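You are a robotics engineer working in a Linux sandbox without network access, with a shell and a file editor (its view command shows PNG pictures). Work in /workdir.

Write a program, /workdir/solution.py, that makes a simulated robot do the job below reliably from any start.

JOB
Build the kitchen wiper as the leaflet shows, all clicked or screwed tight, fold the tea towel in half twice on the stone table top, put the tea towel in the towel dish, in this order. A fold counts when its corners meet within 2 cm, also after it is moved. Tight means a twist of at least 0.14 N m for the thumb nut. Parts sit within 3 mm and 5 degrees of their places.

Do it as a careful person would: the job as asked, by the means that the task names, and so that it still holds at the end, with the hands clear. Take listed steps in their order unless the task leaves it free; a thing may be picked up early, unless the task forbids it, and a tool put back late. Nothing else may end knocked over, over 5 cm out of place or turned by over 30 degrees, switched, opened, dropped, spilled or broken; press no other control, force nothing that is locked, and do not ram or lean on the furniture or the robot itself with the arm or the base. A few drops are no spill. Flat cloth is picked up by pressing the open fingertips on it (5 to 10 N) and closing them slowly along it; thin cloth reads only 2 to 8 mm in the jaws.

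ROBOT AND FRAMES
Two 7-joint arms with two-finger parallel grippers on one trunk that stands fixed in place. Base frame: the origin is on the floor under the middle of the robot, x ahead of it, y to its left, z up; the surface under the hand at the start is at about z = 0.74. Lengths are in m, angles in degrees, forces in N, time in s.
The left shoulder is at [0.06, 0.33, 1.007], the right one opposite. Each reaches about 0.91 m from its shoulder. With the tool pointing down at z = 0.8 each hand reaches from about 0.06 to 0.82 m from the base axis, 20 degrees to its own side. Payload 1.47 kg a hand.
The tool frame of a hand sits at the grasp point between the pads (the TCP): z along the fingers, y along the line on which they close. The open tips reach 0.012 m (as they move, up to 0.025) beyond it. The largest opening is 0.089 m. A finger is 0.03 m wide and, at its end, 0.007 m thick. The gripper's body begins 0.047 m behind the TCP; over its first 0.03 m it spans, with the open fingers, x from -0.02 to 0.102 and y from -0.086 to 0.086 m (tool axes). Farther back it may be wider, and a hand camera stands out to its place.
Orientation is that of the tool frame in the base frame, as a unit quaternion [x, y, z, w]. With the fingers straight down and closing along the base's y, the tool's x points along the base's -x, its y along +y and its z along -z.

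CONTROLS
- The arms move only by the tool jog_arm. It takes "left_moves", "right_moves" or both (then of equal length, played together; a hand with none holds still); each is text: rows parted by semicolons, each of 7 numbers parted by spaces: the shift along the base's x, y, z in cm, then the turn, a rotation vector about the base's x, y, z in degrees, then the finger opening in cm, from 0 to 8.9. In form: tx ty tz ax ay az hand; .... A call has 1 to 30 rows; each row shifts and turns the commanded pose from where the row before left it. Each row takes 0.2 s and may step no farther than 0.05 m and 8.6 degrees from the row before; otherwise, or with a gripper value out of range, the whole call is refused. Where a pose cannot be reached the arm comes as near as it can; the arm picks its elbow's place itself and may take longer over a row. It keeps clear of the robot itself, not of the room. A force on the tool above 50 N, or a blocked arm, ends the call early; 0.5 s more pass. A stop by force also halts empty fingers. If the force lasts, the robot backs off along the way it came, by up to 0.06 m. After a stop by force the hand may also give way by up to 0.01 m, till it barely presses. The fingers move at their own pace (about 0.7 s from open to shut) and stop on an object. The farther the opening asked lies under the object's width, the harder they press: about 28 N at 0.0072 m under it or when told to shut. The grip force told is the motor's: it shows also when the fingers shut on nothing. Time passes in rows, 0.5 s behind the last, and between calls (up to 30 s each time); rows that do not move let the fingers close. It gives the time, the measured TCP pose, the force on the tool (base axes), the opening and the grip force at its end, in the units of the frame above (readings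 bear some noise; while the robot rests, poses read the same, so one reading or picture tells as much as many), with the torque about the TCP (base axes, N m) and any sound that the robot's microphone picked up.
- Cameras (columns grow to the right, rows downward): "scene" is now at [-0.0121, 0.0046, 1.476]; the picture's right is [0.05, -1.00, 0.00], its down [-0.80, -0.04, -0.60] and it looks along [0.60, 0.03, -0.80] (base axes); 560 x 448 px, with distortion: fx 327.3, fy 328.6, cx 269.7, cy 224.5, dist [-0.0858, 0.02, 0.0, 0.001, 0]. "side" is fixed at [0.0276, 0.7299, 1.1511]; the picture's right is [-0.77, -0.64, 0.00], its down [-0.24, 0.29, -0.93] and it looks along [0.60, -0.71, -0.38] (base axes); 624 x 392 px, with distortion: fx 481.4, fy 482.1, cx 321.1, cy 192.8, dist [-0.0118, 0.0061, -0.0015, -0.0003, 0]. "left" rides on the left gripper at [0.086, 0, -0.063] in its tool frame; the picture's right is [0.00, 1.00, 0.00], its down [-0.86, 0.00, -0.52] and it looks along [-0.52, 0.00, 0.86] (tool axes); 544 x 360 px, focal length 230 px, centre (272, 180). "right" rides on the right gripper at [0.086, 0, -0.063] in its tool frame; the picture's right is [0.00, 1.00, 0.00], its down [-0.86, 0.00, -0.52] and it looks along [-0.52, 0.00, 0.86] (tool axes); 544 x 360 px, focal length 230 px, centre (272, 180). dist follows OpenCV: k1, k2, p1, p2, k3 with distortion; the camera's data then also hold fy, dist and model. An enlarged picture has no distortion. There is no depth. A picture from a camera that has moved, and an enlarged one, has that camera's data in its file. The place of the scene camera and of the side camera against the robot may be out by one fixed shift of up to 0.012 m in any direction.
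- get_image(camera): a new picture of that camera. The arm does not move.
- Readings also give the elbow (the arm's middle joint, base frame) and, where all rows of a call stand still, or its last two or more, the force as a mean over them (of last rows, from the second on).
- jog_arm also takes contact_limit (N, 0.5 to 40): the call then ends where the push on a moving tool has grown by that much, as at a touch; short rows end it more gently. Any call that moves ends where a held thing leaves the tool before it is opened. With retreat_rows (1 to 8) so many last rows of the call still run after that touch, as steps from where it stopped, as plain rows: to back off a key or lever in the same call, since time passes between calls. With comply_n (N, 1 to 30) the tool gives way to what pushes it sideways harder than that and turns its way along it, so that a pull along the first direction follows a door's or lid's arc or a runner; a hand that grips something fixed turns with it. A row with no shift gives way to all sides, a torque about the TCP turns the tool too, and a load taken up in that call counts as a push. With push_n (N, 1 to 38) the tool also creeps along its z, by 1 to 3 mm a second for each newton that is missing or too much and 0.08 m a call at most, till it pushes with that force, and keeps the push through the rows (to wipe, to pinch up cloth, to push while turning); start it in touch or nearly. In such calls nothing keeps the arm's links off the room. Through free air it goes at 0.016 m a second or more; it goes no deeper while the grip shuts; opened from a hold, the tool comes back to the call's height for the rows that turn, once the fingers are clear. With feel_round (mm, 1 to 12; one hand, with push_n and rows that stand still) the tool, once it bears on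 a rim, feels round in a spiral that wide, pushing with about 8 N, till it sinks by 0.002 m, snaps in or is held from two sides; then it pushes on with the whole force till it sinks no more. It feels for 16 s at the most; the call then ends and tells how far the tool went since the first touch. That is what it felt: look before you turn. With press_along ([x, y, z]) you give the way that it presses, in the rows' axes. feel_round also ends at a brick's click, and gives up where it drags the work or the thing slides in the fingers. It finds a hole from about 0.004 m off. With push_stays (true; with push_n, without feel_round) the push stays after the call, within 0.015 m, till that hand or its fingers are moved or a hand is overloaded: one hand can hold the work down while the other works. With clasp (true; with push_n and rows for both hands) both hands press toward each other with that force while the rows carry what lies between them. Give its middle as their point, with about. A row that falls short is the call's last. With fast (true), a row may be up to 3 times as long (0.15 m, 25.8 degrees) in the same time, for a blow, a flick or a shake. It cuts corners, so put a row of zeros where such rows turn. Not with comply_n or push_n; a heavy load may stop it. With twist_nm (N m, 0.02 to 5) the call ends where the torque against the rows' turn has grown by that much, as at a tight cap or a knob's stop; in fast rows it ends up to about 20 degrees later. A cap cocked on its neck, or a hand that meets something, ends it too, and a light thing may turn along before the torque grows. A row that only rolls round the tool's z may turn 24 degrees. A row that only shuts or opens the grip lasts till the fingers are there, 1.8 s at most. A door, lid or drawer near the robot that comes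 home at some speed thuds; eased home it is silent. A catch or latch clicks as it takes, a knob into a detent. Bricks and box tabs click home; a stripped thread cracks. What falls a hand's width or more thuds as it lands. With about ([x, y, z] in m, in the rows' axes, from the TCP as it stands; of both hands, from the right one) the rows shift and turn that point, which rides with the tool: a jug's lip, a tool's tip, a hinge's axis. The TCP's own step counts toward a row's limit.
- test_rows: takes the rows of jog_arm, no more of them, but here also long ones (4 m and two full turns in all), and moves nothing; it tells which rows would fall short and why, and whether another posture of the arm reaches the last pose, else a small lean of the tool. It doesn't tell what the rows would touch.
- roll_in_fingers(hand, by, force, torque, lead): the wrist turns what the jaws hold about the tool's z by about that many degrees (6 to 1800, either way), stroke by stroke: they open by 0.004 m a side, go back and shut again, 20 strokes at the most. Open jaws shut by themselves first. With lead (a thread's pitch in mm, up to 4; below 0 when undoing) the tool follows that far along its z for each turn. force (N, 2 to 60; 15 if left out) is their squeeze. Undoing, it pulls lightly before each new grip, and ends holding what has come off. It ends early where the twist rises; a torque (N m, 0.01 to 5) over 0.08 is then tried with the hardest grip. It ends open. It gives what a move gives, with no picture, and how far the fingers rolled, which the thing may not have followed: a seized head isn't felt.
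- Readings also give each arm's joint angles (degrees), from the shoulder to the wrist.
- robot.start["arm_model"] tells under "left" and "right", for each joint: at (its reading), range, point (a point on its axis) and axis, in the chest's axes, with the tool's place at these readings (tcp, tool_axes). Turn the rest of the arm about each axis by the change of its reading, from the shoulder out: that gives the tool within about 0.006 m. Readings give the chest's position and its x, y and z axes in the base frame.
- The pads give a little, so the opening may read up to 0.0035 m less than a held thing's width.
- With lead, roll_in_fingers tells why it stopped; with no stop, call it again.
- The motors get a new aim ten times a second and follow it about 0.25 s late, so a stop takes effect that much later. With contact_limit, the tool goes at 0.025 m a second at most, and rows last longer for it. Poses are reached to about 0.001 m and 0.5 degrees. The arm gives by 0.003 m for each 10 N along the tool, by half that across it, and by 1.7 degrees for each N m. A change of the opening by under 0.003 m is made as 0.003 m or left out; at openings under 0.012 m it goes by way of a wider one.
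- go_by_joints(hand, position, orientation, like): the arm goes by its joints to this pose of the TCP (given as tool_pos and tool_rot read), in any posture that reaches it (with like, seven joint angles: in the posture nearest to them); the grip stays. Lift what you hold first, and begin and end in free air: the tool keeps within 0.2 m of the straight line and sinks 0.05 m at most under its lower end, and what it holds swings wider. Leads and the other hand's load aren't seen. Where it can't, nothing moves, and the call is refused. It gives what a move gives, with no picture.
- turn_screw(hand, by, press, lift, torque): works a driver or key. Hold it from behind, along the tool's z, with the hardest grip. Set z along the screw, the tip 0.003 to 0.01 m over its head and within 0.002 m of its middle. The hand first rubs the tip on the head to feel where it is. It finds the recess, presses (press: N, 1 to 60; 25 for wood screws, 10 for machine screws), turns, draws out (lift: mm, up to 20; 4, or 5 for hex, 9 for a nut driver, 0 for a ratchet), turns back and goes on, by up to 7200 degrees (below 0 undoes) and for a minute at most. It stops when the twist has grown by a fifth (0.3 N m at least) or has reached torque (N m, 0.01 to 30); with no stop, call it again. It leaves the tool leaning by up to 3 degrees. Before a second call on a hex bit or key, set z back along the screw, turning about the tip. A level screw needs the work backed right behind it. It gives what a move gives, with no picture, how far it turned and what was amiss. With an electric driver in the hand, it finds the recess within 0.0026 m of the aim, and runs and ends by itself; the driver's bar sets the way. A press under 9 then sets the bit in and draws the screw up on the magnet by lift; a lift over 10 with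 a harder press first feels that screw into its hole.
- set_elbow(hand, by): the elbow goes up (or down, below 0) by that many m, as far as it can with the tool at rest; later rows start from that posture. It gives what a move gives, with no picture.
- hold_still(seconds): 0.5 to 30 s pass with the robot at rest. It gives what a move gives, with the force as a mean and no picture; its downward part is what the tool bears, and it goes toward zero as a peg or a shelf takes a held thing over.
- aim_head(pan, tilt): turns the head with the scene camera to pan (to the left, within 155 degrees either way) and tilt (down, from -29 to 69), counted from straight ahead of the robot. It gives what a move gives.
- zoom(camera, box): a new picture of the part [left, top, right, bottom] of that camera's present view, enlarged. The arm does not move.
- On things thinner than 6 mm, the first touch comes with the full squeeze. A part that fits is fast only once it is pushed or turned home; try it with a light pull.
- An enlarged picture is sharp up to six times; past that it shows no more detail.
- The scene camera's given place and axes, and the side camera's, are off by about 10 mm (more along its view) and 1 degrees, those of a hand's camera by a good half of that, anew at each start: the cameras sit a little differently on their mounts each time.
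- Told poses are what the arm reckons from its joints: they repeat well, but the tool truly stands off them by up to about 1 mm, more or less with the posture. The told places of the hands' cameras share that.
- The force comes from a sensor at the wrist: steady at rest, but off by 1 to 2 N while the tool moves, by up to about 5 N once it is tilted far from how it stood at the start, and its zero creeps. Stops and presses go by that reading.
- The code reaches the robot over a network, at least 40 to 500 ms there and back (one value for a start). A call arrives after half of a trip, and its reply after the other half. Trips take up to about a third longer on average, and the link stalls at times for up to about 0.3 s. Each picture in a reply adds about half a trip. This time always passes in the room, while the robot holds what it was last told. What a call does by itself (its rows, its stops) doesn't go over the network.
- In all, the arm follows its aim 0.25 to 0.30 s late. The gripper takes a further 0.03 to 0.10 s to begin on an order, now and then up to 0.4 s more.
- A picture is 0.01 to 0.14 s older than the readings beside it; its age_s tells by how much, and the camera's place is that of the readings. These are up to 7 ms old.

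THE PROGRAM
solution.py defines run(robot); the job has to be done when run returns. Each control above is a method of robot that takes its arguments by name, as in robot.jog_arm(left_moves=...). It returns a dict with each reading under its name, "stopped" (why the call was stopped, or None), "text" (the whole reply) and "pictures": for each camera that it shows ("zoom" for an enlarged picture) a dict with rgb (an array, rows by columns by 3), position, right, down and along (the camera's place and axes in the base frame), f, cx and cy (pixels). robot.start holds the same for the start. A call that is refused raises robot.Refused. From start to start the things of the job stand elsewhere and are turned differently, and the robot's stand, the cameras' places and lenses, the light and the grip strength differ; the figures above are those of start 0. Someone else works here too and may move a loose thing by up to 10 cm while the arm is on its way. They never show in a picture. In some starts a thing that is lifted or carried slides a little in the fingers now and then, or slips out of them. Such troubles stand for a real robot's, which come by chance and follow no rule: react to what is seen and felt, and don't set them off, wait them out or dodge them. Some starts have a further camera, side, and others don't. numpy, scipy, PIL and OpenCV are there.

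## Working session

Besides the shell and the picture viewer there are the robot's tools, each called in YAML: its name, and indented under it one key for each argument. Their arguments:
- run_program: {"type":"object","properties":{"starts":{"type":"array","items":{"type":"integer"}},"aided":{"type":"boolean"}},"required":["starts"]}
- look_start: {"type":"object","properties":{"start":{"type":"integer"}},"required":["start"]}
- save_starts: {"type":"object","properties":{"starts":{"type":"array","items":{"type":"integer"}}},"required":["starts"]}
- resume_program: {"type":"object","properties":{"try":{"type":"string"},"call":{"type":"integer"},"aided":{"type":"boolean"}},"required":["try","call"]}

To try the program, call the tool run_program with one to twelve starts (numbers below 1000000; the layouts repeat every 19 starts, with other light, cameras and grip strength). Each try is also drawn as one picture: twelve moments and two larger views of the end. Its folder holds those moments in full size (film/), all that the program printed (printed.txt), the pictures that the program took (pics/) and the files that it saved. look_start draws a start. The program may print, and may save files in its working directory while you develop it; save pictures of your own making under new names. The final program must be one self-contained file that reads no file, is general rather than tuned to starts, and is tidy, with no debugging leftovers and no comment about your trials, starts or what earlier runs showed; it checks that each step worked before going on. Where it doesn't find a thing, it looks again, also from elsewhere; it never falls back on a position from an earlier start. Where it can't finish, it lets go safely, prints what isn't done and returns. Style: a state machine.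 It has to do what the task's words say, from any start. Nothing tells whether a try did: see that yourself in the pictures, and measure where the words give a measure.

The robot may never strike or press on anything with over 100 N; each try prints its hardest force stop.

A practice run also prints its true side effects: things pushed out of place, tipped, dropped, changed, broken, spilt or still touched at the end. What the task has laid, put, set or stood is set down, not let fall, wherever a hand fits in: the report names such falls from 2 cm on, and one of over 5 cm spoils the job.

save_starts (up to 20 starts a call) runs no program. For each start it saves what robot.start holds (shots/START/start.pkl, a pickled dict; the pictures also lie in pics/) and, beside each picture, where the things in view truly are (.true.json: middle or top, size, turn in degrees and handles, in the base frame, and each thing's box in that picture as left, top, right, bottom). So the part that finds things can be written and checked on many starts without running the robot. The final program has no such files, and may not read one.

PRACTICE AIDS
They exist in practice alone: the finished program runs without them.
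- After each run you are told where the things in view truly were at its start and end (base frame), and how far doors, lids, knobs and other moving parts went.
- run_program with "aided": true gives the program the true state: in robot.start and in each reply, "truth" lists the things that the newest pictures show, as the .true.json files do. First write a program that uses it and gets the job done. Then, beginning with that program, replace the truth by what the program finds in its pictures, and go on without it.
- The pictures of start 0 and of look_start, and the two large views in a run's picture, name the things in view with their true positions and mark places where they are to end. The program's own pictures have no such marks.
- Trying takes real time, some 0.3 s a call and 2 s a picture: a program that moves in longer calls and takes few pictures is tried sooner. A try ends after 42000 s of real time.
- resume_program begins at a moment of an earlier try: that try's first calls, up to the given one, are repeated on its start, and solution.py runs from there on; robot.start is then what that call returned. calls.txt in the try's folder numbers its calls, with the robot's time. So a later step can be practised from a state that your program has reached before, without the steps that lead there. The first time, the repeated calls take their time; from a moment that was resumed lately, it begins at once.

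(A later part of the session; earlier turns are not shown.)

```bash
cd /workdir/dev; cat p3_parts.py
```

```text
# ---------------------------------------------------------------- the wiper's parts
# All parts have z = 0 at their underside. In the head's frame x runs along the head and y
# towards the end of the handle. Lengths in this section are in mm.

STUDS, PEGS = (-24, 24), (-108, -68, 68, 108)
PAD_PEGS, EYE = (102, 138), 186


def rounded_section(y, half_width, bottom, top, radius):
    """A cross-section of the handle, with rounded corners."""
    return np.array([[side * (half_width - radius + radius * math.cos(angle)), y,
                      level + way * radius * math.sin(angle)]
                     for side in (-1, 1) for way, level in ((-1, bottom + radius), (1, top - radius))
                     for angle in np.radians([0, 30, 60, 90])]) * MM


def stud(x, bottom):
    return turned([(2.9, bottom), (2.9, 32.5), (1.8, 34)], x, count=12)


def peg(x, bottom):
    return turned([(3, bottom), (3, 25), (2.2, 25.8)], x, count=12)


HEAD_PLATE = np.vstack([block((-120, 120), (-15, 15), (1, 6)), block((-119, 119), (-14, 14), (0, 7))])
STRIP_LIP = block((-120.5, 120.5), (15, 20), (0, 11))
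HANDLE_SOLIDS = [
    np.vstack([block((-36.9, 36.9), (-14.5, 14.3), (19.3, 24)), block((-11, 11), (44.8,), (19.3, 24))]),
    np.vstack([rounded_section(y, 10.6, 8.5, 24, 1.5) for y in (36.8, 68)]),
    np.vstack([rounded_section(y, half, 0, 24, 5.5)
               for y, half in ((62, 11.2), (100, 16.9), (140.5, 16.9), (171.6, 13.6))]),
    turned([(16, 0), (16, 15.6)], 0, EYE)]


@dataclass(frozen=True, eq=False)
class Kind:
    """A kind of part: how it looks, where its body is, and how it is gripped."""

    name: str
    count: int
    shape: Shape
    body: list
    colour: str
    height: float
    grip_width: float
    grip_point: tuple = (0, 0)
    grip_floor: float = 0.8
    long_axis: float = None
    grip_yaw: float = 0
    reversible: bool = False

    @property
    def is_round(self):
        return self.long_axis is None

    def tops(self):
        """Points that cover the top of each of its solids."""
        points = []
        for solid in self.body:
            outline = solid[hull_order(solid[:, :2] / MM), :2]
            grid = np.stack(np.meshgrid(*(np.linspace(low, high, math.ceil((high - low) / 0.003) + 1)
                                          for low, high in zip(outline.min(axis=0), outline.max(axis=0)))), axis=-1)
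            grid = np.vstack([outline, grid.reshape(-1, 2)])
            grid = grid[inside_convex(outline / MM, grid / MM, 0.1)]
            points.append(np.c_[grid, np.full(len(grid), solid[:, 2].max())])
        return np.vstack(points)


def round_kind(name, count, profile, mixes, colour, shape=None, **grip):
    solid = turned(profile)
    radii, heights = zip(*profile)
    return Kind(name, count, shape or Shape([solid], mixes), [solid], colour, max(heights),
                2 * max(radii), **grip)


HEAD = Kind("wiper head", 1,
            Shape([HEAD_PLATE] + [peg(x, 7) for x in PEGS], (RED,), blinds=[stud(x, 7) for x in STUDS],
                  details=[Shape([stud(x, 7) for x in STUDS], (STEEL,))]),
            [HEAD_PLATE] + [stud(x, 7) for x in STUDS] + [peg(x, 7) for x in PEGS],
            "red", 7, 30, long_axis=0, reversible=True)
STRIP = Kind("rubber strip", 1,
             Shape([block((-120.5, 120.5), (-28, 17), (4,))], (BLUE,),
                   [ring(3.65, 4, x) for x in STUDS + PEGS], [STRIP_LIP]),
             [block((-120.5, 120.5), (-28, 20), (0, 4)), STRIP_LIP],
             "blue", 4, 4, grip_point=(0, 18), grip_floor=5, long_axis=0)
BAR = Kind("clamp bar", 1,
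           Shape([block((-120, 120), (-14.5, 14.5), (0, 8))], (RED,),
                 [ring(3.6, 8, x) for x in STUDS + PEGS]),
           [block((-120, 120), (-14.5, 14.5), (0, 8))], "red", 8, 29, long_axis=0, reversible=True)
HANDLE = Kind("wiper handle", 1,
              Shape(HANDLE_SOLIDS, (RED,), [ring(3.7, 24, x) for x in STUDS] + [ring(7.9, 15.5, 0, EYE)]),
              HANDLE_SOLIDS, "red", 20, 34, grip_point=(0, 120), grip_floor=4, long_axis=90, grip_yaw=90)
BUTTON = round_kind("black button", 4, [(7.9, 0), (7.9, 8.8), (6, 10.8)], (DARK,), "black", grip_floor=2)
NUT = round_kind("thumb nut", 2, [(10.65, 0), (10.65, 12)], (YELLOW,), "yellow")
PAD = round_kind("grip pad", 2, [(12.5, 0), (12.5, 8), (10.7, 9.8)], ((-2, 0, 2), DARK), "blue")
EYELET = round_kind("hanging eyelet", 1, [(10.8, 0), (10.8, 18)], (), "white", grip_floor=10,
                    shape=Shape([ring(10.75, 17.6)], (BRIGHT,), [ring(4.4, 17)]))
KINDS = (HEAD, STRIP, BAR, HANDLE, BUTTON, NUT, PAD, EYELET)


@dataclass(eq=False)
class Part:
    kind: Kind
    frame: Frame
    merit: float = 0.0

    @property
    def middle(self):
        return self.frame.world(np.array([*self.kind.grip_point, self.kind.height / 2]) * MM)

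    @property
    def solids(self):
        return [self.frame.world(points) for points in self.kind.body]

    @property
    def tops(self):
        return self.frame.world(self.kind.tops)

    def covers(self, point):
        return np.hypot(*(self.tops - point)[:, :2].T).min() < 4 * MM


@dataclass(frozen=True, eq=False)
class Seat:
    """A step of the leaflet: a part's place on the head, and the turns that it may have there.

    `entry` is the height over that place at which the part first meets its pegs, and `rest` the
    greatest height at which it is on them. `aside` is where to hold it so that the hand camera
    can see past it.
    """

    kind: Kind
    place: tuple
    turns: tuple
    entry: float
    rest: float
    aside: tuple = (0, 0, 0)

    def frames(self, head):
        return [head @ Frame.level(np.array(self.place) * MM, turn) for turn in self.turns]

    @property
    def solids(self):
        return Part(self.kind, self.frames(NO_ERROR)[0]).solids


ANY_TURN = (0, 90, 180, 270)
SEATS = [Seat(STRIP, (0, 0, 7), (0,), 27, 3, (0, -48, 0)),
         Seat(BAR, (0, 0, 11), (0, 180), 23, 8, (0, -48, 0)),
         *(Seat(BUTTON, (x, 0, 19), (90, 270), 7, 3.5) for x in (-68, 68, -108, 108)),
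         Seat(HANDLE, (0, 0, 0), (0,), 15, 3, (0, -110, 25)),
         *(Seat(NUT, (x, 0, 24), ANY_TURN, 10, 8) for x in STUDS),
         *(Seat(PAD, (0, y, 24), (90, 270), 5, 3) for y in PAD_PEGS),
         Seat(EYELET, (0, EYE, 7), ANY_TURN, 9, 5)]
HANDLE_STEP = [seat.kind for seat in SEATS].index(HANDLE)


def work_kind(count):
    """The wiper after so many steps, known by the outline of its uppermost long part."""
    if count == 0:
        return HEAD
    added = [solid for seat in SEATS[:count] for solid in seat.solids]
    small = [solid for seat in SEATS[:count] if seat.kind.is_round for solid in seat.solids]
    posts = [stud(x, 11) for x in STUDS] + [peg(x, 11) for x in PEGS]
    bar = np.vstack([block((-120, 120), (-14.5,), (11, 19)), block((-120, 120), (14.5,), (18, 19))])
    wiper = replace(HEAD, name="wiper", body=HEAD.body + added, grip_width=53.8, grip_floor=21, grip_yaw=90)
    if count == 1:
        shape = Shape([block((-120.5, 120.5), (-28, 17), (11,)), added[1]], (BLUE,), blinds=posts,
                      details=[Shape([peg(x, 11) for x in PEGS], (RED,))])
        return replace(wiper, shape=shape, colour="blue", height=11, reversible=False)
    if count <= HANDLE_STEP:
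        details = [Shape([stud(x, 19) for x in STUDS], (STEEL,)), Shape(small, (DARK,))][:1 + bool(small)]
        return replace(wiper, shape=Shape([bar], (RED,), blinds=posts + small, details=details), height=19)
    shape = Shape([bar] + HANDLE_SOLIDS, (RED,), blinds=posts + small, details=[Shape(small[:4], (DARK,))])
    if count == HANDLE_STEP + 1:
        return replace(wiper, shape=shape, height=20, long_axis=90, grip_floor=26, reversible=False)
    return replace(HANDLE, name="wiper", body=wiper.body, shape=shape)


WORK_KINDS = [work_kind(count) for count in range(len(SEATS) + 1)]


# ---------------------------------------------------------------- finding things


def disc(radius):
    span = np.arange(-math.ceil(radius), math.ceil(radius) + 1)
    return (np.hypot(*np.meshgrid(span, span)) <= radius).astype(np.uint8)


class Plan:
    """A view redrawn as seen from straight above; rows run along x and columns along y."""

    def __init__(self, view, low, high, z, step=MM, blinds=()):
        self.view, self.low, self.z, self.step = view, np.array(low[:2], float), z, step
        rows, columns = (np.arange(a, b, step) for a, b in zip(low[:2], high[:2]))
        points = np.stack(np.broadcast_arrays(rows[:, None], columns, z), axis=-1)
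        u, v = np.moveaxis(view.project(points).astype(np.float32), -1, 0)
        free = np.full(view.rgb.shape[:2], 255, np.uint8)
        for blind in [*view.blinds, *blinds]:
            cv2.fillConvexPoly(free, np.clip(view.hull(blind), -2e4, 2e4).astype(np.int32), 0)
        rays = points - view.camera.pos
        steep = -rays[..., 2] > 0.45 * np.hypot(rays[..., 0], rays[..., 1])
        self.seen = steep & (cv2.remap(free, u, v, cv2.INTER_LINEAR) == 255)
        shrink = max(0.5, 0.4 * step / view.pixel_size(view.on_level(view.size / 2, z)))
        self.raw = cv2.remap(cv2.GaussianBlur(view.colour, (0, 0), shrink), u, v, cv2.INTER_LINEAR)
        self.colour = self.raw / self.bare_top()

    def bare_top(self):
        """The colour that the table top has at each place, shadows included."""
        red, green, blue = np.moveaxis(self.raw, -1, 0)
        stone = self.seen & (green > 0.62) & (abs(red - green) < 0.08) & (abs(blue - green + 0.03) < 0.1)
        size = (int(0.07 / self.step) | 1,) * 2
        weight = stone.astype(np.float32)
        total = cv2.blur(self.raw * weight[..., None], size)
        return (total + 0.02) / (cv2.blur(weight, size)[..., None] + 0.02)

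    def point(self, column, row):
        return np.array([*(self.low + self.step * np.array([row, column])), self.z])

    def points(self, mask):
        return np.c_[self.low + self.step * np.argwhere(mask), np.full(int(mask.sum()), self.z)]

    def pixels(self, points):
        return ((np.asarray(points)[..., :2] - self.low) / self.step)[..., ::-1]

    def mask(self, colour):
        red, green, blue = np.moveaxis(self.colour, -1, 0)
        if colour == "red":
            found = (red - green > 0.3) & (green - blue < 0.28) & (red > 1.45 * green)
        elif colour == "yellow":
            found = (green - blue > 0.28) & (red > 0.97 * green)
        elif colour == "blue":
            found = blue - red > 0.09 + 0.05 * green
        elif colour == "green":
            found = (green - red > 0.055 * (green + 0.1)) & (green - blue > 0.11 * (green + 0.1)) & (green < 0.8)
        elif colour == "dull":
            found = (green < 0.68) & (red < green + 0.06)
        elif colour == "black":
            found = (self.colour.max(axis=2) < 0.58) & (red < green + 0.1) & (blue > 0.8 * green)
        else:
            found = self.white_rings()
        return found & self.seen

    def white_rings(self):
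        """Discs round the places where a bright ring encloses a darker hole."""
        light = self.colour[..., 2] * 0.5 + self.colour[..., 1] * 0.5
        scale = MM / self.step
        hole, inner, outer = (np.pad(disc(r * scale), math.ceil(10 * scale) - math.ceil(r * scale))
                              .astype(np.float32) for r in (3, 6, 10))
        band = (outer - inner) / (outer - inner).sum()
        rim = cv2.filter2D(light, -1, band)
        unevenness = np.sqrt(np.maximum(cv2.filter2D(light ** 2, -1, band) - rim ** 2, 0))
        depth = rim - cv2.filter2D(light, -1, hole / hole.sum())
        tint = cv2.filter2D(abs(self.colour[..., 0] - self.colour[..., 2]), -1, band)
        cores = (rim > 1.04) & (depth > 0.2 + unevenness) & (tint < 0.2)
        return cv2.dilate(cores.astype(np.uint8), disc(9 * scale)) > 0


def blobs(mask, smallest, largest=np.inf):
    """The connected patches of a mask whose area in pixels lies between the bounds."""
    count, labels, stats, _ = cv2.connectedComponentsWithStats(mask.astype(np.uint8))
    return [labels == index for index in range(1, count)
            if smallest <= stats[index, cv2.CC_STAT_AREA] <= largest]


def round_guesses(kind, plan):
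    radius = kind.grip_width / 2 * MM / plan.step
    mask = cv2.morphologyEx(plan.mask(kind.colour).astype(np.uint8), cv2.MORPH_CLOSE, disc(radius / 3))
    mask = cv2.morphologyEx(mask, cv2.MORPH_OPEN, disc(radius / 2))
    for blob in blobs(mask, 1.2 * radius ** 2, 9 * radius ** 2):
        yield Frame.level(at_height(plan.points(blob).mean(axis=0), TABLE_Z))


def main_directions(plan, blob):
    """The bearings of a patch's long axis and of its longest straight sides."""
    points = plan.points(blob)[:, :2]
    directions = [bearing(np.linalg.eigh(np.cov(points.T))[1][:, 1])]
    contour = max(cv2.findContours(blob.astype(np.uint8), cv2.RETR_EXTERNAL, cv2.CHAIN_APPROX_NONE)[0], key=len)
    corners = cv2.approxPolyDP(contour, 6 * MM / plan.step, True)[:, 0, ::-1] * plan.step
    for side in sorted(np.roll(corners, 1, axis=0) - corners, key=np.linalg.norm, reverse=True)[:6]:
        if np.linalg.norm(side) > 0.06 and all(abs(wrap(bearing(side) - known, 180)) > 4 for known in directions):
            directions.append(bearing(side))
    return directions


def long_guesses(kind, plan):
    """Slide the part's footprint over each large patch of its colour."""
    mask = cv2.morphologyEx(plan.mask(kind.colour).astype(np.uint8), cv2.MORPH_CLOSE, disc(2 * MM / plan.step))
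    half = round(0.21 / plan.step)
    for blob in blobs(mask, 0.0025 / plan.step ** 2):
        signs = np.where(blob, 1.0, -1.0 * (plan.seen & (mask == 0))).astype(np.float32)
        left, top, width, height = cv2.boundingRect(blob.astype(np.uint8))
        signs = np.pad(signs, 2 * half)[top:top + height + 4 * half, left:left + width + 4 * half]
        guesses = []
        for direction, flip in itertools.product(main_directions(plan, blob), (0, 180)):
            turn = Frame.level([0, 0, 0], direction - kind.long_axis + flip)
            footprint = np.zeros((2 * half + 1,) * 2, np.uint8)
            for solid in kind.shape.solids:
                pixels = turn.world(solid)[:, 1::-1] / plan.step + half
                cv2.fillConvexPoly(footprint, pixels[hull_order(pixels)].round().astype(np.int32), 1)
            stencil = 1.5 * footprint - 0.5 * cv2.dilate(footprint, disc(8 * MM / plan.step))
            scores = cv2.matchTemplate(signs, stencil.astype(np.float32), cv2.TM_CCORR)
            _, score, _, (column, row) = cv2.minMaxLoc(scores / abs(stencil).sum())
            place = plan.point(left + column - half, top + row - half)
            guesses.append((score, Frame(at_height(place, TABLE_Z), turn.axes)))
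        guesses.sort(key=lambda guess: -guess[0])
        for score, frame in guesses[:1 if kind.long_axis else 4]:
            if score > max(0.42, guesses[0][0] - 0.15):
                yield frame


def has_studs(view, frame):
    """Tells the head, with two grey studs among its red pegs, from the clamp bar."""
    def redness(xs):
        pixels = view.project(frame.world(block(xs, (0,), (11, 14, 17))))
        columns, rows = pixels[view.shows(pixels)].round().astype(int).T
        red, green, _ = view.colour[rows, columns].T
        return np.mean((red - green) / (red + green + 0.1)) if len(rows) else np.nan
    return bool(redness(PEGS) - redness(STUDS) > 0.17)


def find_parts(view, kinds, low, high, blinds=(), freedom=ON_TABLE):
    """The parts of these kinds that the view shows between two corners of the table."""
    found, plans = [], {}
    for kind in kinds:
        z = TABLE_Z + (kind.height if kind is EYELET or not kind.is_round else kind.height / 2) * MM
        style = (round(z / 0.01), MM if kind.is_round else 2 * MM)
        if style not in plans:
            plans[style] = Plan(view, low, high, z, style[1], blinds)
        guesses = (round_guesses if kind.is_round else long_guesses)(kind, plans[style])
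        parts = [Part(kind, *fit_shape(kind.shape, guess, [view], freedom,
                                       (2.5 if kind.is_round else 6) * MM, blinds)) for guess in guesses]
        for part in sorted(parts, key=lambda part: -part.merit):
            repeated = any(other.kind is kind and distance(other.middle, part.middle) < 0.02 for other in found)
            mistaken = kind in (HEAD, BAR) and has_studs(view, part.frame) != (kind is HEAD)
            if part.merit > 0.5 and not repeated and not mistaken:
                found.append(part)
    return found


def mount_error(parts, views, measured=False):
    """How a hand camera really sits, so that all its views agree on where the parts lie.

    The parts' places are solved for as well, unless they have been measured before.
    """
    matches = []
    for (index, part), view in itertools.product(enumerate(parts), views):
        frame, merit = fit_shape(part.kind.shape, part.frame, [view], (20, 20, 15, 0.7, 0.7, 10), 12 * MM)
        match = Match.find(view, part.kind.shape, frame, MM)
        if merit > 0.6 and len(match.points) > 60:
            matches.append((index, match))

    def misses(values):
        error = nudged(NO_ERROR, values[:6])
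        placed = [nudged(part.frame, [0, 0, 0, 0, 0, 0] if measured else [x, y, 0, 0, 0, yaw])
                  for part, (x, y, yaw) in zip(parts, values[6:].reshape(-1, 3))]
        return np.concatenate([match.misses(placed[index], match.view.told @ error) for index, match in matches]
                              + [0.01 * values])

    if len({match.view.told.pos.tobytes() for _, match in matches}) < (2 if measured else 3):
        raise Setback("too few clear views to find out how the hand camera sits")
    values = optimize.least_squares(misses, np.zeros(6 + 3 * len(parts)), loss="soft_l1").x
    result = optimize.least_squares(misses, values, loss="cauchy", f_scale=0.5)
    if np.median(abs(result.fun)) > 0.6:
        raise Setback("the views of the hand camera do not agree")
    return nudged(NO_ERROR, result.x[:6])
```

```bash
cd /workdir/dev; cat p4_bench.py p5_hands.py
```

```text
# ---------------------------------------------------------------- the table and its other things

TABLE_LOW, TABLE_HIGH = np.array([0.18, -0.80]), np.array([1.0, 0.72])
PARTS_LOW = np.array([0.18, -0.42])
LEAFLET_WIDTH, LEAFLET_HEIGHT = 0.42, 0.30


class Eye:
    """A hand camera, with what is known of its mount and of its colours."""

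    def __init__(self, arm):
        self.arm, self.error, self.white = arm, NO_ERROR, None
        picture = arm.body.robot.start["pictures"][arm.side]
        self.size = np.array(np.shape(picture["rgb"])[1::-1], float)
        self.focal = float(picture["f"])

    def take(self, box):
        reply = self.arm.body.call("zoom", camera=self.arm.side, box=[round(side) for side in box])
        return View(reply["pictures"]["zoom"], self.error, self.arm.width, self.white)

    def look(self, points, margin=0.01):
        """An enlarged picture of the points and of a margin round them."""
        camera = self.arm.pose @ NOMINAL_MOUNT @ self.error
        offsets = block((-1, 1), (-1, 1), (0,)) / MM * margin
        local = camera.local((np.asarray(points)[:, None] + offsets).reshape(-1, 3))
        pixels = np.clip(self.size / 2 + self.focal * local[:, :2] / np.maximum(local[:, 2:], 0.01), 0, self.size)
        half = self.size / 2 * max(0.17, *np.ptp(pixels, axis=0) / self.size)
        middle = np.clip((pixels.min(axis=0) + pixels.max(axis=0)) / 2, half, self.size - half)
        return self.take([*(middle - half), *(middle + half)])

    def look_round(self):
        """Three enlarged pictures that cover what the open fingers leave free."""
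        boxes = ((0, 0, 0.55, 0.7), (0.45, 0, 1, 0.7), (0.22, 0.33, 0.78, 1))
        return [self.take(np.tile(self.size, 2) * box) for box in boxes]

    def corrected(self, views):
        return [View(view.picture, self.error, view.opening, self.white) for view in views]


def raised_points(views):
    """Points in space, from the features that two views from different places share."""
    sift, points = cv2.SIFT_create(contrastThreshold=0.02), []
    features = [sift.detectAndCompute(np.clip(view.colour[..., 1] * 140, 0, 255).astype(np.uint8), None)
                for view in views]
    for (a, (keys_a, codes_a)), (b, (keys_b, codes_b)) in itertools.combinations(zip(views, features), 2):
        base = b.camera.pos - a.camera.pos
        if np.linalg.norm(base) < 0.05 or min(len(keys_a), len(keys_b)) < 2:
            continue
        for best, second in cv2.BFMatcher().knnMatch(codes_a, codes_b, 2):
            if best.distance < 0.8 * second.distance:
                ray_a, ray_b = a.rays(keys_a[best.queryIdx].pt), b.rays(keys_b[best.trainIdx].pt)
                depths = np.linalg.lstsq(np.c_[ray_a, -ray_b], base, rcond=None)[0]
                if depths.min() > 0.1 and np.linalg.norm(depths[0] * ray_a - depths[1] * ray_b - base) < 3 * MM:
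                    points.append(a.camera.pos + depths[0] * ray_a)
    return np.reshape(points, (-1, 3))


@dataclass
class Leaflet:
    """The leaning sheet. Its frame lies on its lower edge, with x pointing away from the robot."""

    foot: Frame
    slope: float
    half_width: float

    @classmethod
    def find(cls, views):
        points = raised_points(views) - TABLE_Z * UP
        points = points[(points[:, 2] > 0.03) & (points[:, 2] < 0.4) & (abs(points[:, 0] - 0.8) < 0.4)]
        if len(points) < 30:
            raise Setback("the leaflet was not found")
        terms = np.c_[np.ones(len(points)), points[:, 1:]]
        plane = [np.median(points[:, 0]), 0, 0]
        for scale in (0.02, 0.004):
            plane = optimize.least_squares(lambda plane: terms @ plane - points[:, 0], plane,
                                           loss="cauchy", f_scale=scale).x
        foot = Frame.level([plane[0], 0, TABLE_Z], -math.degrees(math.atan(plane[1])))
        across = np.sort(foot.local(points[abs(terms @ plane - points[:, 0]) < 4 * MM])[:, 1])
        across = across[abs(across - np.median(across)) < 0.3]
        first, last = across[1], across[-2]
        half_width = max(LEAFLET_WIDTH - (last - first) / 2, (last - first) / 2 + 0.02)
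        return cls(Frame(foot.world([0, (first + last) / 2, 0]), foot.axes), plane[2], half_width)

    def sheet(self, columns=2, rows=2):
        across, up = np.meshgrid(np.linspace(-self.half_width, self.half_width, columns),
                                 np.linspace(0, LEAFLET_HEIGHT, rows))
        return self.foot.world(np.c_[self.slope * up.ravel(), across.ravel(), up.ravel()])

    def kept_away(self, pose, gap=0.16):
        """The pose, drawn back so far that the hand and its load can turn freely."""
        ahead, across, _ = self.foot.local(pose.pos)
        if abs(across) > self.half_width + gap or ahead < -gap:
            return pose
        return pose.shifted(-(ahead + gap) * self.foot.axes[:, 0])


def front_edge(views):
    """The x of the table's near edge, where all views show the floor giving way to the top."""
    step, steps, counts = 2 * MM, 0.0, 0.0
    for view in views:
        plan = Plan(view, (TABLE_LOW[0], -0.6), (0.56, 0.5), TABLE_Z, step)
        light = np.log(cv2.blur(plan.raw.sum(axis=2), (25, 1)) + 0.3)
        seen = cv2.erode(plan.seen.astype(np.uint8), np.ones((7, 25), np.uint8))[2:-2]
        steps = steps + (np.clip(light[4:] - light[:-4], -0.12, 0.12) * seen).sum(axis=1)
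        counts = counts + seen.sum(axis=1)
    return TABLE_LOW[0] + step * (2 + int(np.argmax(steps / (counts + 200)))) + 0.01


def towel_mask(plan):
    """The green of the towel, together with the pale stripes in it."""
    green = cv2.morphologyEx(plan.mask("green").astype(np.uint8), cv2.MORPH_OPEN, disc(2 * MM / plan.step))
    green = np.any([np.zeros_like(green), *blobs(green, 0.00012 / plan.step ** 2)], axis=0)
    dull = plan.mask("dull") & (ndimage.distance_transform_edt(~green) < 0.025 / plan.step)
    cloth = cv2.morphologyEx((dull | green).astype(np.uint8), cv2.MORPH_CLOSE, disc(0.009 / plan.step))
    return np.any([np.zeros_like(dull), *blobs(ndimage.binary_fill_holes(cloth), 0.001 / plan.step ** 2)], axis=0)


def carved(views, mask_of, levels, blinds, step=4 * MM):
    """The points at these heights that lie within a thing's outline in nearly all views."""
    points = []
    for level in levels:
        plans = [Plan(view, TABLE_LOW, TABLE_HIGH, TABLE_Z + level, step, blinds) for view in views]
        inside = np.sum([mask_of(plan) & plan.seen for plan in plans], axis=0)
        seen = np.sum([plan.seen for plan in plans], axis=0)
        solid = cv2.morphologyEx(((inside >= 2) & (inside >= 0.8 * seen)).astype(np.uint8), cv2.MORPH_OPEN, disc(1))
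        patches = blobs(solid, 0.001 / step ** 2)
        if patches:
            points.append(plans[0].points(max(patches, key=np.sum)))
    return np.vstack([np.zeros((0, 3)), *points])


def dish_mask(plan):
    dark = cv2.morphologyEx((plan.mask("black") & ~towel_mask(plan)).astype(np.uint8), cv2.MORPH_OPEN, disc(2))
    return ndimage.binary_fill_holes(cv2.morphologyEx(dark, cv2.MORPH_CLOSE, disc(0.02 / plan.step)))


def merged(sightings, least_merit=0.8):
    """The parts that several views agree on, each where its closest views put it."""
    groups = []
    for part, pixel in sorted(sightings, key=lambda sighting: sighting[1] / sighting[0].merit ** 4):
        for group in groups:
            if group[0].kind is part.kind and distance(group[0].middle, part.middle) < 0.012:
                group.append(part)
                break
        else:
            groups.append([part])
    groups.sort(key=lambda group: (group[0].kind.is_round, -sum(part.merit - least_merit + 0.15 for part in group)))
    parts = []
    for group in groups:
        part = group[0]
        wanted = sum(other.kind is part.kind for other in parts) < part.kind.count
        if wanted and max(other.merit for other in group) > least_merit and not any(other.covers(part.middle) for other in parts):
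            parts.append(part)
    return parts


def gap_to_boxes(points, boxes):
    """The least distance of the points from boxes that are given by their corners."""
    return min(np.linalg.norm(np.maximum(np.maximum(box.min(axis=0) - points, points - box.max(axis=0)), 0),
                              axis=1).min(initial=1.0) for box in boxes)


class Bench:
    """What is known of the things on the table."""

    def __init__(self):
        self.parts = []
        self.work = None
        self.leaflet = None
        self.front = self.left_end = None
        self.towel = self.dish = np.zeros((0, 3))

    @property
    def things(self):
        return self.parts + ([self.work] if self.work else [])

    @property
    def blinds(self):
        return [self.leaflet.sheet()]

    def obstacles(self, *ignored, sheet=True):
        """Points on the tops of everything that stands on the table."""
        return np.vstack([self.towel, self.dish] + [self.leaflet.sheet(60, 45)] * sheet
                         + [part.tops for part in self.things if part not in ignored])


# ---------------------------------------------------------------- picking up and putting down

TRAVEL_Z = 0.83
HOVER = 0.045
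SQUEEZE, JAW_PLAY = 0.008, 0.013
PARKING = {"left": tool_frame([0.36, 0.42, 1.05], 100), "right": tool_frame([0.36, -0.45, 1.05], 100)}
NEAREST, SPARE_REACH = 0.21, 0.008


def hand_blocks(opening):
    """Boxes that hold the whole hand with its camera, in the tool frame."""
    half, tip = opening / 2 / MM, tip_length(opening) / MM
    blocks = [block((-20, 102), (-45, 45), (-77, -47)), block((-42, 110), (-55, 55), (-250, -77))]
    for side, (thickness, top, bottom) in itertools.product(
            (-1, 1), ((7.5, tip - 22, tip), (15, tip - 45, tip - 22), (32, -77, tip - 45))):
        blocks.append(block((-15, 15), (side * half, side * (half + thickness)), (top, bottom)))
    return blocks


def can_take(arm, tool, spare=SPARE_REACH):
    return arm.spare_reach(tool) > spare and distance(tool.pos, arm.shoulder) > NEAREST


def grips(arm, kind):
    return -min(4, kind.grip_width / 2) < arm.width / MM - kind.grip_width < 2


@dataclass
class Grasp:
    """A way to grip a part: the hand, its pose, and the part's frame as seen from the tool."""

    part: Part
    arm: Arm
    tool: Frame
    held: Frame
    opening: float
    cost: float

    def tool_for(self, frame):
        return frame @ self.held.inverse()

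    @property
    def frame(self):
        """Where the held part is now."""
        return self.arm.pose @ self.held


def grasp_pose(part, yaw, lean, along):
    """The tool's pose with its lowest edge just over the table and the part between the pads."""
    kind = part.kind
    point = part.middle + (0 if kind.is_round else along * heading(yaw))
    tool = tool_frame(np.zeros(3), yaw, lean_towards(yaw + 180, lean))
    corner = tool.world([-0.015, 0, tip_length(kind.grip_width * MM)])
    place = at_height(point, part.frame.pos[2] + kind.grip_floor * MM) + 0.015 * (1 - lean / 45) * heading(yaw)
    return tool.shifted(place - corner)


class Hands:
    """Moves the hands over the table, and parts with them."""

    def __init__(self, body, bench):
        self.body, self.bench = body, bench
        self.eyes = {arm: Eye(arm) for arm in body.arms}
        self.load = None

    def waypoints(self, arm, goal, height):
        start = Frame(at_height(arm.aim.pos, max(height, arm.aim.pos[2])), arm.aim.axes)
        end = Frame(at_height(goal.pos, max(height, goal.pos[2])), goal.axes)
        leaflet = self.bench.leaflet
        poses = [arm.aim, start, *(map(leaflet.kept_away, (start, end)) if leaflet else ()), end, goal]
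        return [pose for before, pose in zip(poses, poses[1:-1])
                if np.linalg.norm(pose.pos - before.pos) > 2 * MM] + [goal]

    def park(self, arm):
        if np.linalg.norm(arm.aim.pos - PARKING[arm.side].pos) > 0.02:
            arm.reach(*self.waypoints(arm, PARKING[arm.side], 0.9))

    def go(self, arm, goal, opening=None):
        """Travel with an empty hand, above everything on the table."""
        self.park(self.body.other(arm))
        first, *others = self.waypoints(arm, goal, TRAVEL_Z)
        if others and arm.aim.pos[2] < TRAVEL_Z - 0.025:
            arm.reach(first)
            arm.reach(*others, opening=opening)
        else:
            arm.reach(first, *others, opening=opening)

    def gap(self, tool, opening, obstacles):
        near = obstacles[np.hypot(*(obstacles - tool.pos)[:, :2].T) < 0.25]
        return gap_to_boxes(tool.local(near), hand_blocks(opening))

    def grasps(self, part, arm, leans=(0,), offsets=(0,)):
        """The grasps that the arm can reach without touching anything else, best first."""
        kind, obstacles, found = part.kind, self.bench.obstacles(part), []
        yaws = range(0, 360, 10) if kind.is_round else [part.frame.yaw + kind.grip_yaw + turn for turn in (0, 180)]
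        for yaw, lean, along in itertools.product(yaws, leans, (0,) if kind.is_round else offsets):
            tool = grasp_pose(part, yaw, lean, along)
            if not (can_take(arm, tool) and can_take(arm, tool.raised(HOVER), 0.0)):
                continue
            for play in (JAW_PLAY, JAW_PLAY / 2):
                opening = kind.grip_width * MM + play
                gap = self.gap(tool, opening, obstacles)
                if gap > 2 * MM:
                    frame = Frame.level(part.frame.pos, yaw) if kind.is_round else part.frame
                    cost = (max(0, 8 - gap / MM) + (JAW_PLAY - play) / MM + lean / 3 + abs(along) / 0.01
                            + abs(arm.roll(tool) - 180) / 90)
                    found.append(Grasp(part, arm, tool, tool.inverse() @ frame, opening, cost))
        return sorted(found, key=lambda grasp: grasp.cost)

    def look_at(self, arm, part, blinds=()):
        """Measure a part anew from where the hand is, searching round it if it has been moved."""
        shape, blinds = part.kind.shape, [*blinds, *self.bench.blinds]
        view = self.eyes[arm].look(part.frame.world(shape.points), 0.012)
        part.frame = follow_shape(shape, part.frame, view, ON_TABLE, blinds) or self.search(arm, part, blinds)

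    def search(self, arm, part, blinds):
        """The frame of the part of that kind nearest to where it was, other than those known elsewhere."""
        span = 0.14 if part.kind.is_round else 0.3
        found = [new for view in self.eyes[arm].look_round()
                 for new in find_parts(view, [part.kind], part.middle - span, part.middle + span, blinds)
                 if new.merit > 0.8
                 and not any(other.covers(new.middle) for other in self.bench.things if other is not part)]
        if not found:
            raise Lost(f"the {part.kind.name} is no longer where it was")
        new = min(found, key=lambda new: distance(new.middle, part.middle))
        if part.kind.reversible and abs(wrap(new.frame.yaw - part.frame.yaw)) > 90:
            return new.frame @ Frame.level([0, 0, 0], 180)
        return new.frame

    def pick(self, part, choose):
        """Look at the part from just above, grip it and check the grip; `choose` gives the grasp."""
        grasp = choose(part)
        for _ in range(4):
            self.go(grasp.arm, grasp.tool.raised(HOVER), grasp.opening)
            self.look_at(grasp.arm, part)
            before, grasp = grasp, choose(part)
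            if grasp.arm is before.arm and np.linalg.norm(grasp.tool.pos - before.tool.pos) < 0.008 \
                    and np.linalg.norm(rotation_vector(grasp.tool.axes @ before.tool.axes.T)) < 25:
                break
        else:
            raise Lost(f"the {part.kind.name} does not stay where it is")
        arm = grasp.arm
        arm.reach(grasp.tool.raised(HOVER - 0.008), opening=grasp.opening)
        if arm.lower(grasp.tool, 5) > 2 * MM:
            raise Lost(f"the fingers met something on their way to the {part.kind.name}")
        arm.stay(opening=max(0.0, part.kind.grip_width * MM - SQUEEZE))
        if not grips(arm, part.kind):
            raise Lost(f"the fingers missed the {part.kind.name}")
        x, _, z = arm.pose.local((grasp.tool @ grasp.held).pos)
        grasp.held = Frame(np.array([x, grasp.held.pos[1], z]), grasp.held.axes)
        self.load = grasp
        self.move_load(arm.poses_between(arm.aim, arm.aim.raised(0.008), 0.005))
        self.measure_hold()

    def move_load(self, poses):
        grasp = self.load
        stopped = self.body.play({grasp.arm: poses})["stopped"]
        if not grips(grasp.arm, grasp.part.kind):
            grasp.part.frame = Frame.level(at_height(grasp.frame.pos, TABLE_Z), grasp.frame.yaw)
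            raise Lost(f"the {grasp.part.kind.name} slipped out of the fingers")
        if stopped or not grasp.arm.has_arrived():
            raise Setback(f"the {grasp.part.kind.name} did not get where it was carried")

    def measure_hold(self):
        """Measure how the held part sits between the fingers; it may have slid."""
        grasp = self.load
        shape = grasp.part.kind.shape
        view = self.eyes[grasp.arm].look(grasp.frame.world(shape.points), 0.008)
        frame = follow_shape(shape, grasp.frame, view, (2, 2, 0.7, 1, 1, 1))
        if frame is None:
            raise Setback(f"the {grasp.part.kind.name} does not sit well in the fingers")
        grasp.held = grasp.arm.pose.inverse() @ frame

    def carry(self, frame):
        """Carry the held part to this frame, only just above whatever lies under its way."""
        grasp = self.load
        arm, kind, goal = grasp.arm, grasp.part.kind, grasp.tool_for(frame)
        obstacles = self.bench.obstacles(grasp.part, sheet=False)
        tree = spatial.cKDTree(obstacles[:, :2])
        fingertips = block((-15, 15), (-kind.grip_width / 2 - 8, kind.grip_width / 2 + 8), (24,))
        load = np.vstack([grasp.held.world(kind.tops[::7]), fingertips])
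        floor = arm.aim.pos[2] - ((arm.aim @ grasp.held).pos[2] - TABLE_Z)
        poses = [arm.aim] + arm.path(self.waypoints(arm, goal, 0.0), 0.02)
        tops = [obstacles[list(set().union(*tree.query_ball_point(pose.world(load)[:, :2], 0.014))), 2]
                .max(initial=TABLE_Z) for pose in poses]
        heights = np.array(tops) + floor - TABLE_Z + 0.008
        heights[0] = max(heights[0], arm.aim.pos[2])
        heights = ndimage.maximum_filter1d(heights, 3)
        poses = [Frame(at_height(pose.pos, z), pose.axes) for pose, z in zip(poses, heights)]
        poses = [arm.aim, poses[0], *poses, poses[-1], goal]
        self.move_load([row for a, b in zip(poses, poses[1:]) for row in arm.poses_between(a, b, 0.03)])

    def let_go(self):
        grasp, self.load = self.load, None
        grasp.arm.stay(opening=max(grasp.part.kind.grip_width * MM + JAW_PLAY / 2, 0.013))

    def put_down(self, frame):
        """Set the held part down on the table."""
        grasp = self.load
        self.carry(frame.raised(0.01))
        grasp.arm.lower(grasp.tool_for(frame).raised(-0.5 * MM), 4)
        grasp.part.frame = frame
        self.let_go()
        grasp.arm.reach(grasp.arm.aim.raised(HOVER))

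    def get_clear(self, arm):
        """Set down whatever is caught in the fingers, and rise from the table."""
        if arm.holds_something:
            arm.lower(Frame(at_height(arm.aim.pos, TABLE_Z + tip_length(arm.width)), arm.aim.axes), 4)
            arm.stay(opening=max(arm.width + JAW_PLAY / 2, 0.013))
        if arm.pose.pos[2] < TRAVEL_Z:
            arm.back_off(TRAVEL_Z - arm.pose.pos[2])
```

```bash
cd /workdir/dev; cat p6_wiper.py
```

```text
# ---------------------------------------------------------------- building the wiper

HEAD_ROOMS = [block((-127, 127), (-34, 26), (0,)), block((-22, 22), (-34, 36), (0,))]
WIPER_ROOMS = HEAD_ROOMS + [block((-36, 36), (0, 210), (0,))]
WORK_POINTS = np.array([(-108, 0, 0), (108, 0, 0), (0, EYE, 0)]) * MM
FAR_LEANS, FAR_OFFSETS = range(0, 61, 5), (0, -0.035, 0.035, -0.07, 0.07)
SNAP_KINDS, PRESSES = (BUTTON, PAD, EYELET), (14, 22, 30, 38)
SNUG, TIGHT = 0.08, 0.19
STROKE_END, NUT_OPENING = ROLL_MARGIN + 10, 0.030


def intrudes(points, places, yaw, rooms):
    """For each place, whether one of the points lies in the rooms of a thing put there."""
    axes = turn_z(yaw)[:2, :2]
    local = (points[:, :2] @ axes)[None] - (places[:, :2] @ axes)[:, None]
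    return np.any([np.all((local > room[0, :2]) & (local < room[-1, :2]), axis=2).any(axis=1) for room in rooms], axis=0)


def room_round(kind, margin):
    low, high = kind.tops.min(axis=0) - margin, kind.tops.max(axis=0) + margin
    return block((low[0], high[0]), (low[1], high[1]), (0,)) / MM


def thinned(points, step=0.008):
    return points[np.unique((points[:, :2] / step).round(), axis=0, return_index=True)[1]]


class Builder:
    """Knows how each step of the leaflet is done. The left hand builds; the right one may fetch."""

    def __init__(self, hands):
        self.hands, self.bench = hands, hands.bench
        self.arm = hands.body.left
        self.step = 0
        self.site = None

    @property
    def seat(self):
        return SEATS[self.step]

    @property
    def snapped(self):
        return any("snap" in sound or "click" in sound for sound in self.hands.body.sounds)

    def places(self):
        grid = np.meshgrid(np.arange(self.bench.front, 0.76, 0.015), np.arange(-0.2, self.bench.left_end, 0.015), TABLE_Z)
        return np.stack(grid, axis=-1).reshape(-1, 3)

    def has_room(self, places, yaw, rooms, obstacles):
        """For each place, whether the rooms lie on the table, short of the leaflet and of the obstacles."""
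        corners = places[:, None] + np.vstack(rooms) @ turn_z(yaw).T
        fits = ((corners[..., 0] > self.bench.front + 0.005) & (corners[..., 1] < self.bench.left_end)
                & (self.bench.leaflet.foot.local(corners)[..., 0] < -0.04)).all(axis=1)
        fits[fits] = ~intrudes(thinned(obstacles), places[fits], yaw, rooms)
        return fits

    def reach_cost(self, points):
        reach = np.hypot(*np.moveaxis(points - self.arm.shoulder, -1, 0)[:2])
        return (np.maximum(reach - 0.58, 0) / 0.1) ** 2 + (np.maximum(0.33 - reach, 0) / 0.07) ** 2 \
            + 100 * ((reach > 0.69) | (reach < 0.25))

    def site_cost(self, places, yaw, whole, ignored):
        """How much trouble it is to build at each place, up to the buttons or the whole wiper."""
        rooms = [room + 0.003 * np.sign(room) for room in (WIPER_ROOMS if whole else HEAD_ROOMS)]
        cost = 100.0 * ~self.has_room(places, yaw, rooms, np.vstack([self.bench.towel, self.bench.dish]))
        cost += self.reach_cost(places[:, None] + WORK_POINTS[:2 + whole] @ turn_z(yaw).T).max(axis=1)
        for part in self.bench.parts:
            if part.kind is not ignored:
                own = rooms if part.kind in (NUT, PAD, EYELET) else rooms[:len(HEAD_ROOMS)]
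                cost += (1 if part.kind.is_round else 8) * intrudes(thinned(part.tops, 0.004), places, yaw, own)
        azimuths = np.degrees(np.arctan2(*(places - self.arm.shoulder)[:, 1::-1].T))
        return cost + whole * np.maximum(abs(wrap(yaw + 90 - azimuths)) - 130, 0) / 20

    def choose_site(self):
        """The place for the coming steps that is easy to reach and needs the fewest things moved."""
        here, options = self.bench.work.frame, []
        choices = [(here.pos[None], here.yaw + turn, True) for turn in ((0, 180) if self.step == 0 else (0,))]
        near = self.places()[self.reach_cost(self.places()) < 1]
        for places, yaw, stays in choices + [(near, yaw, False) for yaw in range(0, 360, 15)]:
            ignored = self.seat.kind if stays else None
            cost = self.site_cost(places, yaw, True, ignored)
            if self.step < HANDLE_STEP:
                cost = np.minimum(cost, self.site_cost(places, yaw, False, ignored) + 1.2)
            if not stays:
                cost += 1 + np.hypot(*(places - here.pos)[:, :2].T) + abs(wrap(yaw - here.yaw, 360 if self.step else 180)) / 360
            options.append((cost.min(), Frame.level(places[np.argmin(cost)], yaw)))
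        cost, self.site = min(options, key=lambda option: option[0])
        log("site", round(cost, 2), self.site.pos, round(self.site.yaw), "from", here.pos, round(here.yaw))
        if cost > 50:
            raise Setback("there is no room to build the wiper")

    @property
    def rooms(self):
        return HEAD_ROOMS if self.step < HANDLE_STEP else WIPER_ROOMS

    def fetching_grasp(self, part):
        """The best grasp by either hand; a leaning hand reaches farther."""
        for leans, offsets in (((0,), (0,)), (FAR_LEANS, FAR_OFFSETS)):
            grasps = [grasp for arm in self.hands.body.arms for grasp in self.hands.grasps(part, arm, leans, offsets)]
            if grasps:
                return min(grasps, key=lambda grasp: grasp.cost + 5 * (grasp.arm is not self.arm))
        raise Setback(f"no hand can get at the {part.kind.name}")

    def free_spot(self, grasp):
        """A place near the held part, off the building site, where the left hand can grip it well."""
        part = grasp.part
        rooms = [room_round(part.kind, 0.028 if part.kind.is_round else 0.012)]
        site = self.site.world([point for room in (WIPER_ROOMS if part.kind in (NUT, PAD, EYELET) else HEAD_ROOMS) for point in
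                                itertools.product(*(np.arange(low, high + 1e-6, 0.012) for low, high in zip(room[0], room[-1])))])
        obstacles, options = np.vstack([self.bench.obstacles(part, sheet=False), site]), []
        start = grasp.frame.yaw
        for turn in range(-180, 180, 15):
            places = self.places()
            places = places[self.has_room(places, start + turn, rooms, obstacles)]
            for place in places[np.argsort(np.hypot(*(places - part.frame.pos)[:, :2].T))][::3]:
                spot = Part(part.kind, Frame.level(place, start + turn))
                radial = not part.kind.is_round and abs(wrap(
                    spot.frame.yaw + part.kind.grip_yaw - self.arm.azimuth(spot.middle), 180)) < 40
                cost = distance(spot.middle, part.middle) / 0.1 + abs(turn) / 90 + self.reach_cost(spot.middle)
                if cost < 50 and not radial and can_take(grasp.arm, grasp.tool_for(spot.frame)):
                    options.append((cost, spot.frame))
        for _, frame in sorted(options, key=lambda option: option[0]):
            if self.hands.gap(grasp.tool_for(frame), grasp.opening, self.bench.obstacles(part)) > 4 * MM:
                return frame
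        raise Setback(f"there is no free spot for the {part.kind.name}")

    def shift(self, part):
        """Move a part that is in the way, badly turned or too far off, to a free spot."""
        self.hands.pick(part, self.fetching_grasp)
        self.hands.put_down(self.free_spot(self.hands.load))

    def in_the_way(self, frame):
        return [part for part in self.bench.parts if intrudes(part.tops, frame.pos[None], frame.yaw, self.rooms)[0]]

    def site_frames(self):
        """The frames that the work may have on its site; the bare head is the same either way round."""
        return [self.site @ Frame.level([0, 0, 0], turn) for turn in ((0, 180) if self.step == 0 else (0,))]

    def move_work(self):
        """Put the work on its site, or halfway where the wrist cannot turn it that far."""
        self.hands.pick(self.bench.work, self.fetching_grasp)
        grasp = self.hands.load
        goals = [frame for frame in self.site_frames() if can_take(grasp.arm, grasp.tool_for(frame))]
        goal = min(goals, key=lambda frame: abs(grasp.arm.roll(grasp.tool_for(frame)) - grasp.arm.roll(grasp.tool)), default=None)
        self.hands.put_down(goal or self.free_spot(grasp))

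    def work_is_on_site(self):
        work = self.bench.work
        for frame in self.site_frames():
            if distance(work.frame.pos, frame.pos) < 0.006 and abs(wrap(work.frame.yaw - frame.yaw)) < 3:
                work.frame = Frame.level(work.frame.pos, work.frame.yaw + self.site.yaw - frame.yaw)
                return True
        return False

    def seat_frames(self, grasp, margin=8.0):
        """The frames that the part may have on its seat and that the hand can give it, best first."""
        obstacles = self.bench.leaflet.sheet(60, 45)
        frames = [frame for frame in self.seat.frames(self.bench.work.frame)
                  if can_take(self.arm, grasp.tool_for(frame))
                  and abs(self.arm.roll(grasp.tool_for(frame)) - 180) < 180 - ROLL_MARGIN - margin
                  and self.hands.gap(grasp.tool_for(frame), grasp.opening, obstacles) > 0.008]
        return sorted(frames, key=lambda frame: abs(self.arm.roll(grasp.tool_for(frame)) - 180))

    def fitting_grasps(self, part):
        grasps = [grasp for grasp in self.hands.grasps(part, self.arm) if self.seat_frames(grasp)]
        return sorted(grasps, key=lambda grasp: grasp.cost + abs(
            self.arm.roll(grasp.tool_for(self.seat_frames(grasp)[0])) - self.arm.roll(grasp.tool)) / 60)

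    def fitting_grasp(self, part):
        grasps = self.fitting_grasps(part)
        if not grasps:
            raise Setback(f"the {part.kind.name} cannot be gripped where it lies")
        return grasps[0]

    def next_part(self):
        parts = [part for part in self.bench.parts if part.kind is self.seat.kind]
        if not parts:
            raise Lost(f"a {self.seat.kind.name} is missing")
        return min(parts, key=lambda part: distance(part.middle, self.bench.work.middle) + (not self.fitting_grasps(part)))

    def bring(self):
        """Measure the work from beside the held part; returns the part's frame on its seat."""
        hands, work, grasp = self.hands, self.bench.work, self.hands.load
        above = (self.seat.entry + 12) * MM
        for _ in range(3):
            before = work.frame
            hands.carry(self.seat_frame(grasp).raised(above).shifted(before.axes @ self.seat.aside * MM))
            hands.look_at(self.arm, work, Part(grasp.part.kind, grasp.frame).solids)
            if distance(before.pos, work.frame.pos) < 0.008:
                break
        if any(self.seat.aside):
            hands.carry(self.seat_frame(grasp).raised(above))
        hands.measure_hold()
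        return self.seat_frame(grasp)

    def seat_frame(self, grasp):
        frames = self.seat_frames(grasp, 0.0)
        if not frames:
            raise Setback(f"the hand cannot bring the {grasp.part.kind.name} to its place")
        return frames[0]

    def insert(self, frame):
        """Lower the held part onto its pegs; returns whether it went on."""
        arm, seat = self.arm, self.seat
        seated = self.hands.load.tool_for(frame)
        self.hands.move_load(arm.path([seated.raised((seat.entry + 10) * MM)]))
        self.hands.body.sounds.clear()
        arm.come_down_to(seated.raised((seat.entry + 3) * MM))
        log("  off", (arm.pose.pos - seated.pos) * 1000, rotation_vector(arm.pose.axes @ seated.axes.T))
        arm.lower(Frame(at_height(arm.aim.pos, seated.pos[2] - MM), arm.aim.axes), 5, 0.002)
        log("  left", (arm.pose.pos - seated.pos) * 1000)
        if seat.kind in SNAP_KINDS or arm.pose.pos[2] - seated.pos[2] > seat.rest * MM:
            arm.push(10)
            log("  pushed", (arm.pose.pos - seated.pos) * 1000)
        if not grips(arm, seat.kind):
            raise Lost(f"the {seat.kind.name} slipped out of the fingers")
        return arm.pose.pos[2] - seated.pos[2] < seat.rest * MM

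    def over_top(self, height):
        """The pose with shut fingertips this high over the top of the seated part."""
        top = self.bench.work.frame.pos[2] + (self.seat.place[2] + self.seat.kind.height) * MM
        return tool_frame(at_height(self.arm.aim.pos, top + tip_length(0.0) + height), yaw_and_lean(self.arm.aim)[0])

    def feel_top(self):
        """Touch the part's top with shut fingers; returns how much too high it stands."""
        arm = self.arm
        arm.reach(self.over_top(0.014))
        arm.stay(opening=0.0)
        excess = arm.lower(self.over_top(-0.003), 4, 0.003) - 0.003
        log("  top", excess * 1000)
        return excess

    def press_home(self):
        """Press on the part's top, harder and harder, until it snaps in; returns whether it is home."""
        arm = self.arm
        self.feel_top()
        for before, force in zip((0, *PRESSES), PRESSES):
            arm.push(force, before)
            if self.snapped:
                break
        excess = arm.pose.pos[2] - self.over_top(0).pos[2]
        log("  pressed", force, self.snapped, excess * 1000)
        arm.back_off(0.03)
        return self.snapped or abs(excess + 0.8 * MM) < 0.6 * MM

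    def stroke(self, angle, rate, push, twist):
        """Turn the nut, pressing so that the work cannot turn along; returns whether it got stuck."""
        arm = self.arm
        arm.stay(opening=0.0)
        if not grips(arm, NUT):
            raise Lost("the thumb nut is not between the fingers")
        unloaded = arm.aim.pos
        arm.move(arm.aim.shifted(arm.drawn_in(push) - GIVE * push * UP))
        stopped = arm.spin(min(angle, arm.roll(arm.aim) - STROKE_END), rate, twist_nm=twist)["stopped"]
        plate = self.seat.frames(self.bench.work.frame)[0].pos[2]
        scraping = arm.pose.pos[2] - tip_length(arm.width) < plate + 0.7 * MM
        arm.move(Frame(unloaded, arm.aim.axes))
        arm.stay(opening=NUT_OPENING)
        return "torque" in (stopped or "") and not scraping

    def screw_down(self):
        """Run the nut down its stud in long strokes, then tighten it slowly."""
        arm, place = self.arm, self.seat.frames(self.bench.work.frame)[0].pos
        grip = place + (tip_length(NUT.grip_width * MM) + 0.0065) * UP
        if self.hands.load:
            self.hands.load = None
            self.stroke(360, 23, 11, SNUG)
        else:
            arm.reach(tool_frame(grip + 0.025 * UP, yaw_and_lean(arm.aim)[0]), opening=NUT_OPENING)
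            if arm.lower(tool_frame(grip, yaw_and_lean(arm.aim)[0]), 4) > 2 * MM:
                raise Lost("the fingers met something on their way to the thumb nut")
        snug, slow_strokes = False, 0
        for _ in range(18):
            arm.move(tool_frame(grip, yaw_and_lean(arm.aim)[0]))
            arm.spin(min(0.0, arm.roll(arm.aim) - (STROKE_END + 45 if snug else 360 - STROKE_END)))
            if not snug:
                snug = self.stroke(360, 23, 11, SNUG)
            elif self.stroke(40, 2.5, 16, TIGHT):
                return
            else:
                slow_strokes += 1
                snug = slow_strokes % 2 == 1
        raise Setback("the thumb nut does not get tight")

    def go_to_seat(self):
        """Bring the empty hand over the place of this step."""
        seat = self.seat
        for frame in seat.frames(self.bench.work.frame):
            point = frame.world(np.array([*seat.kind.grip_point, 0]) * MM)
            tool = tool_frame(at_height(point, TRAVEL_Z), frame.yaw + seat.kind.grip_yaw)
            for pose in (tool, tool @ Frame.level([0, 0, 0], 180)):
                if can_take(self.arm, pose) and self.hands.gap(pose, WIDE_OPEN, self.bench.obstacles()) > 0.005:
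                    return self.hands.go(self.arm, pose, 0.04)
        raise Setback("the hand cannot get over the work")

    def height_on_seat(self):
        """How far over its place the part of this step is seen on the work; None if it is not there."""
        work, kind = self.bench.work, self.seat.kind
        seen = Part(work.kind if kind.is_round else WORK_KINDS[self.step + 1], work.frame)
        self.hands.look_at(self.arm, seen)
        work.frame = seen.frame
        if not kind.is_round:
            return 0.0
        place = self.seat.frames(work.frame)[0]
        view = self.hands.eyes[self.arm].look(place.world(kind.shape.points), 0.012)
        frame = follow_shape(kind.shape, place, view, (0.3, 0.3, 3, 0, 0, 0))
        if frame is not None and distance(frame.pos, place.pos) < 3 * MM:
            return frame.pos[2] - place.pos[2]
        return None

    def part_is_unaccounted_for(self):
        """Whether the table holds one part fewer of this step's kind than the steps left need."""
        kind, place = self.seat.kind, self.seat.frames(self.bench.work.frame)[0]
        self.bench.parts = [part for part in self.bench.parts
                            if part.kind is not kind or distance(part.frame.pos, place.pos) > 0.006]
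        return sum(part.kind is kind for part in self.bench.parts) < sum(seat.kind is kind for seat in SEATS[self.step:])
```

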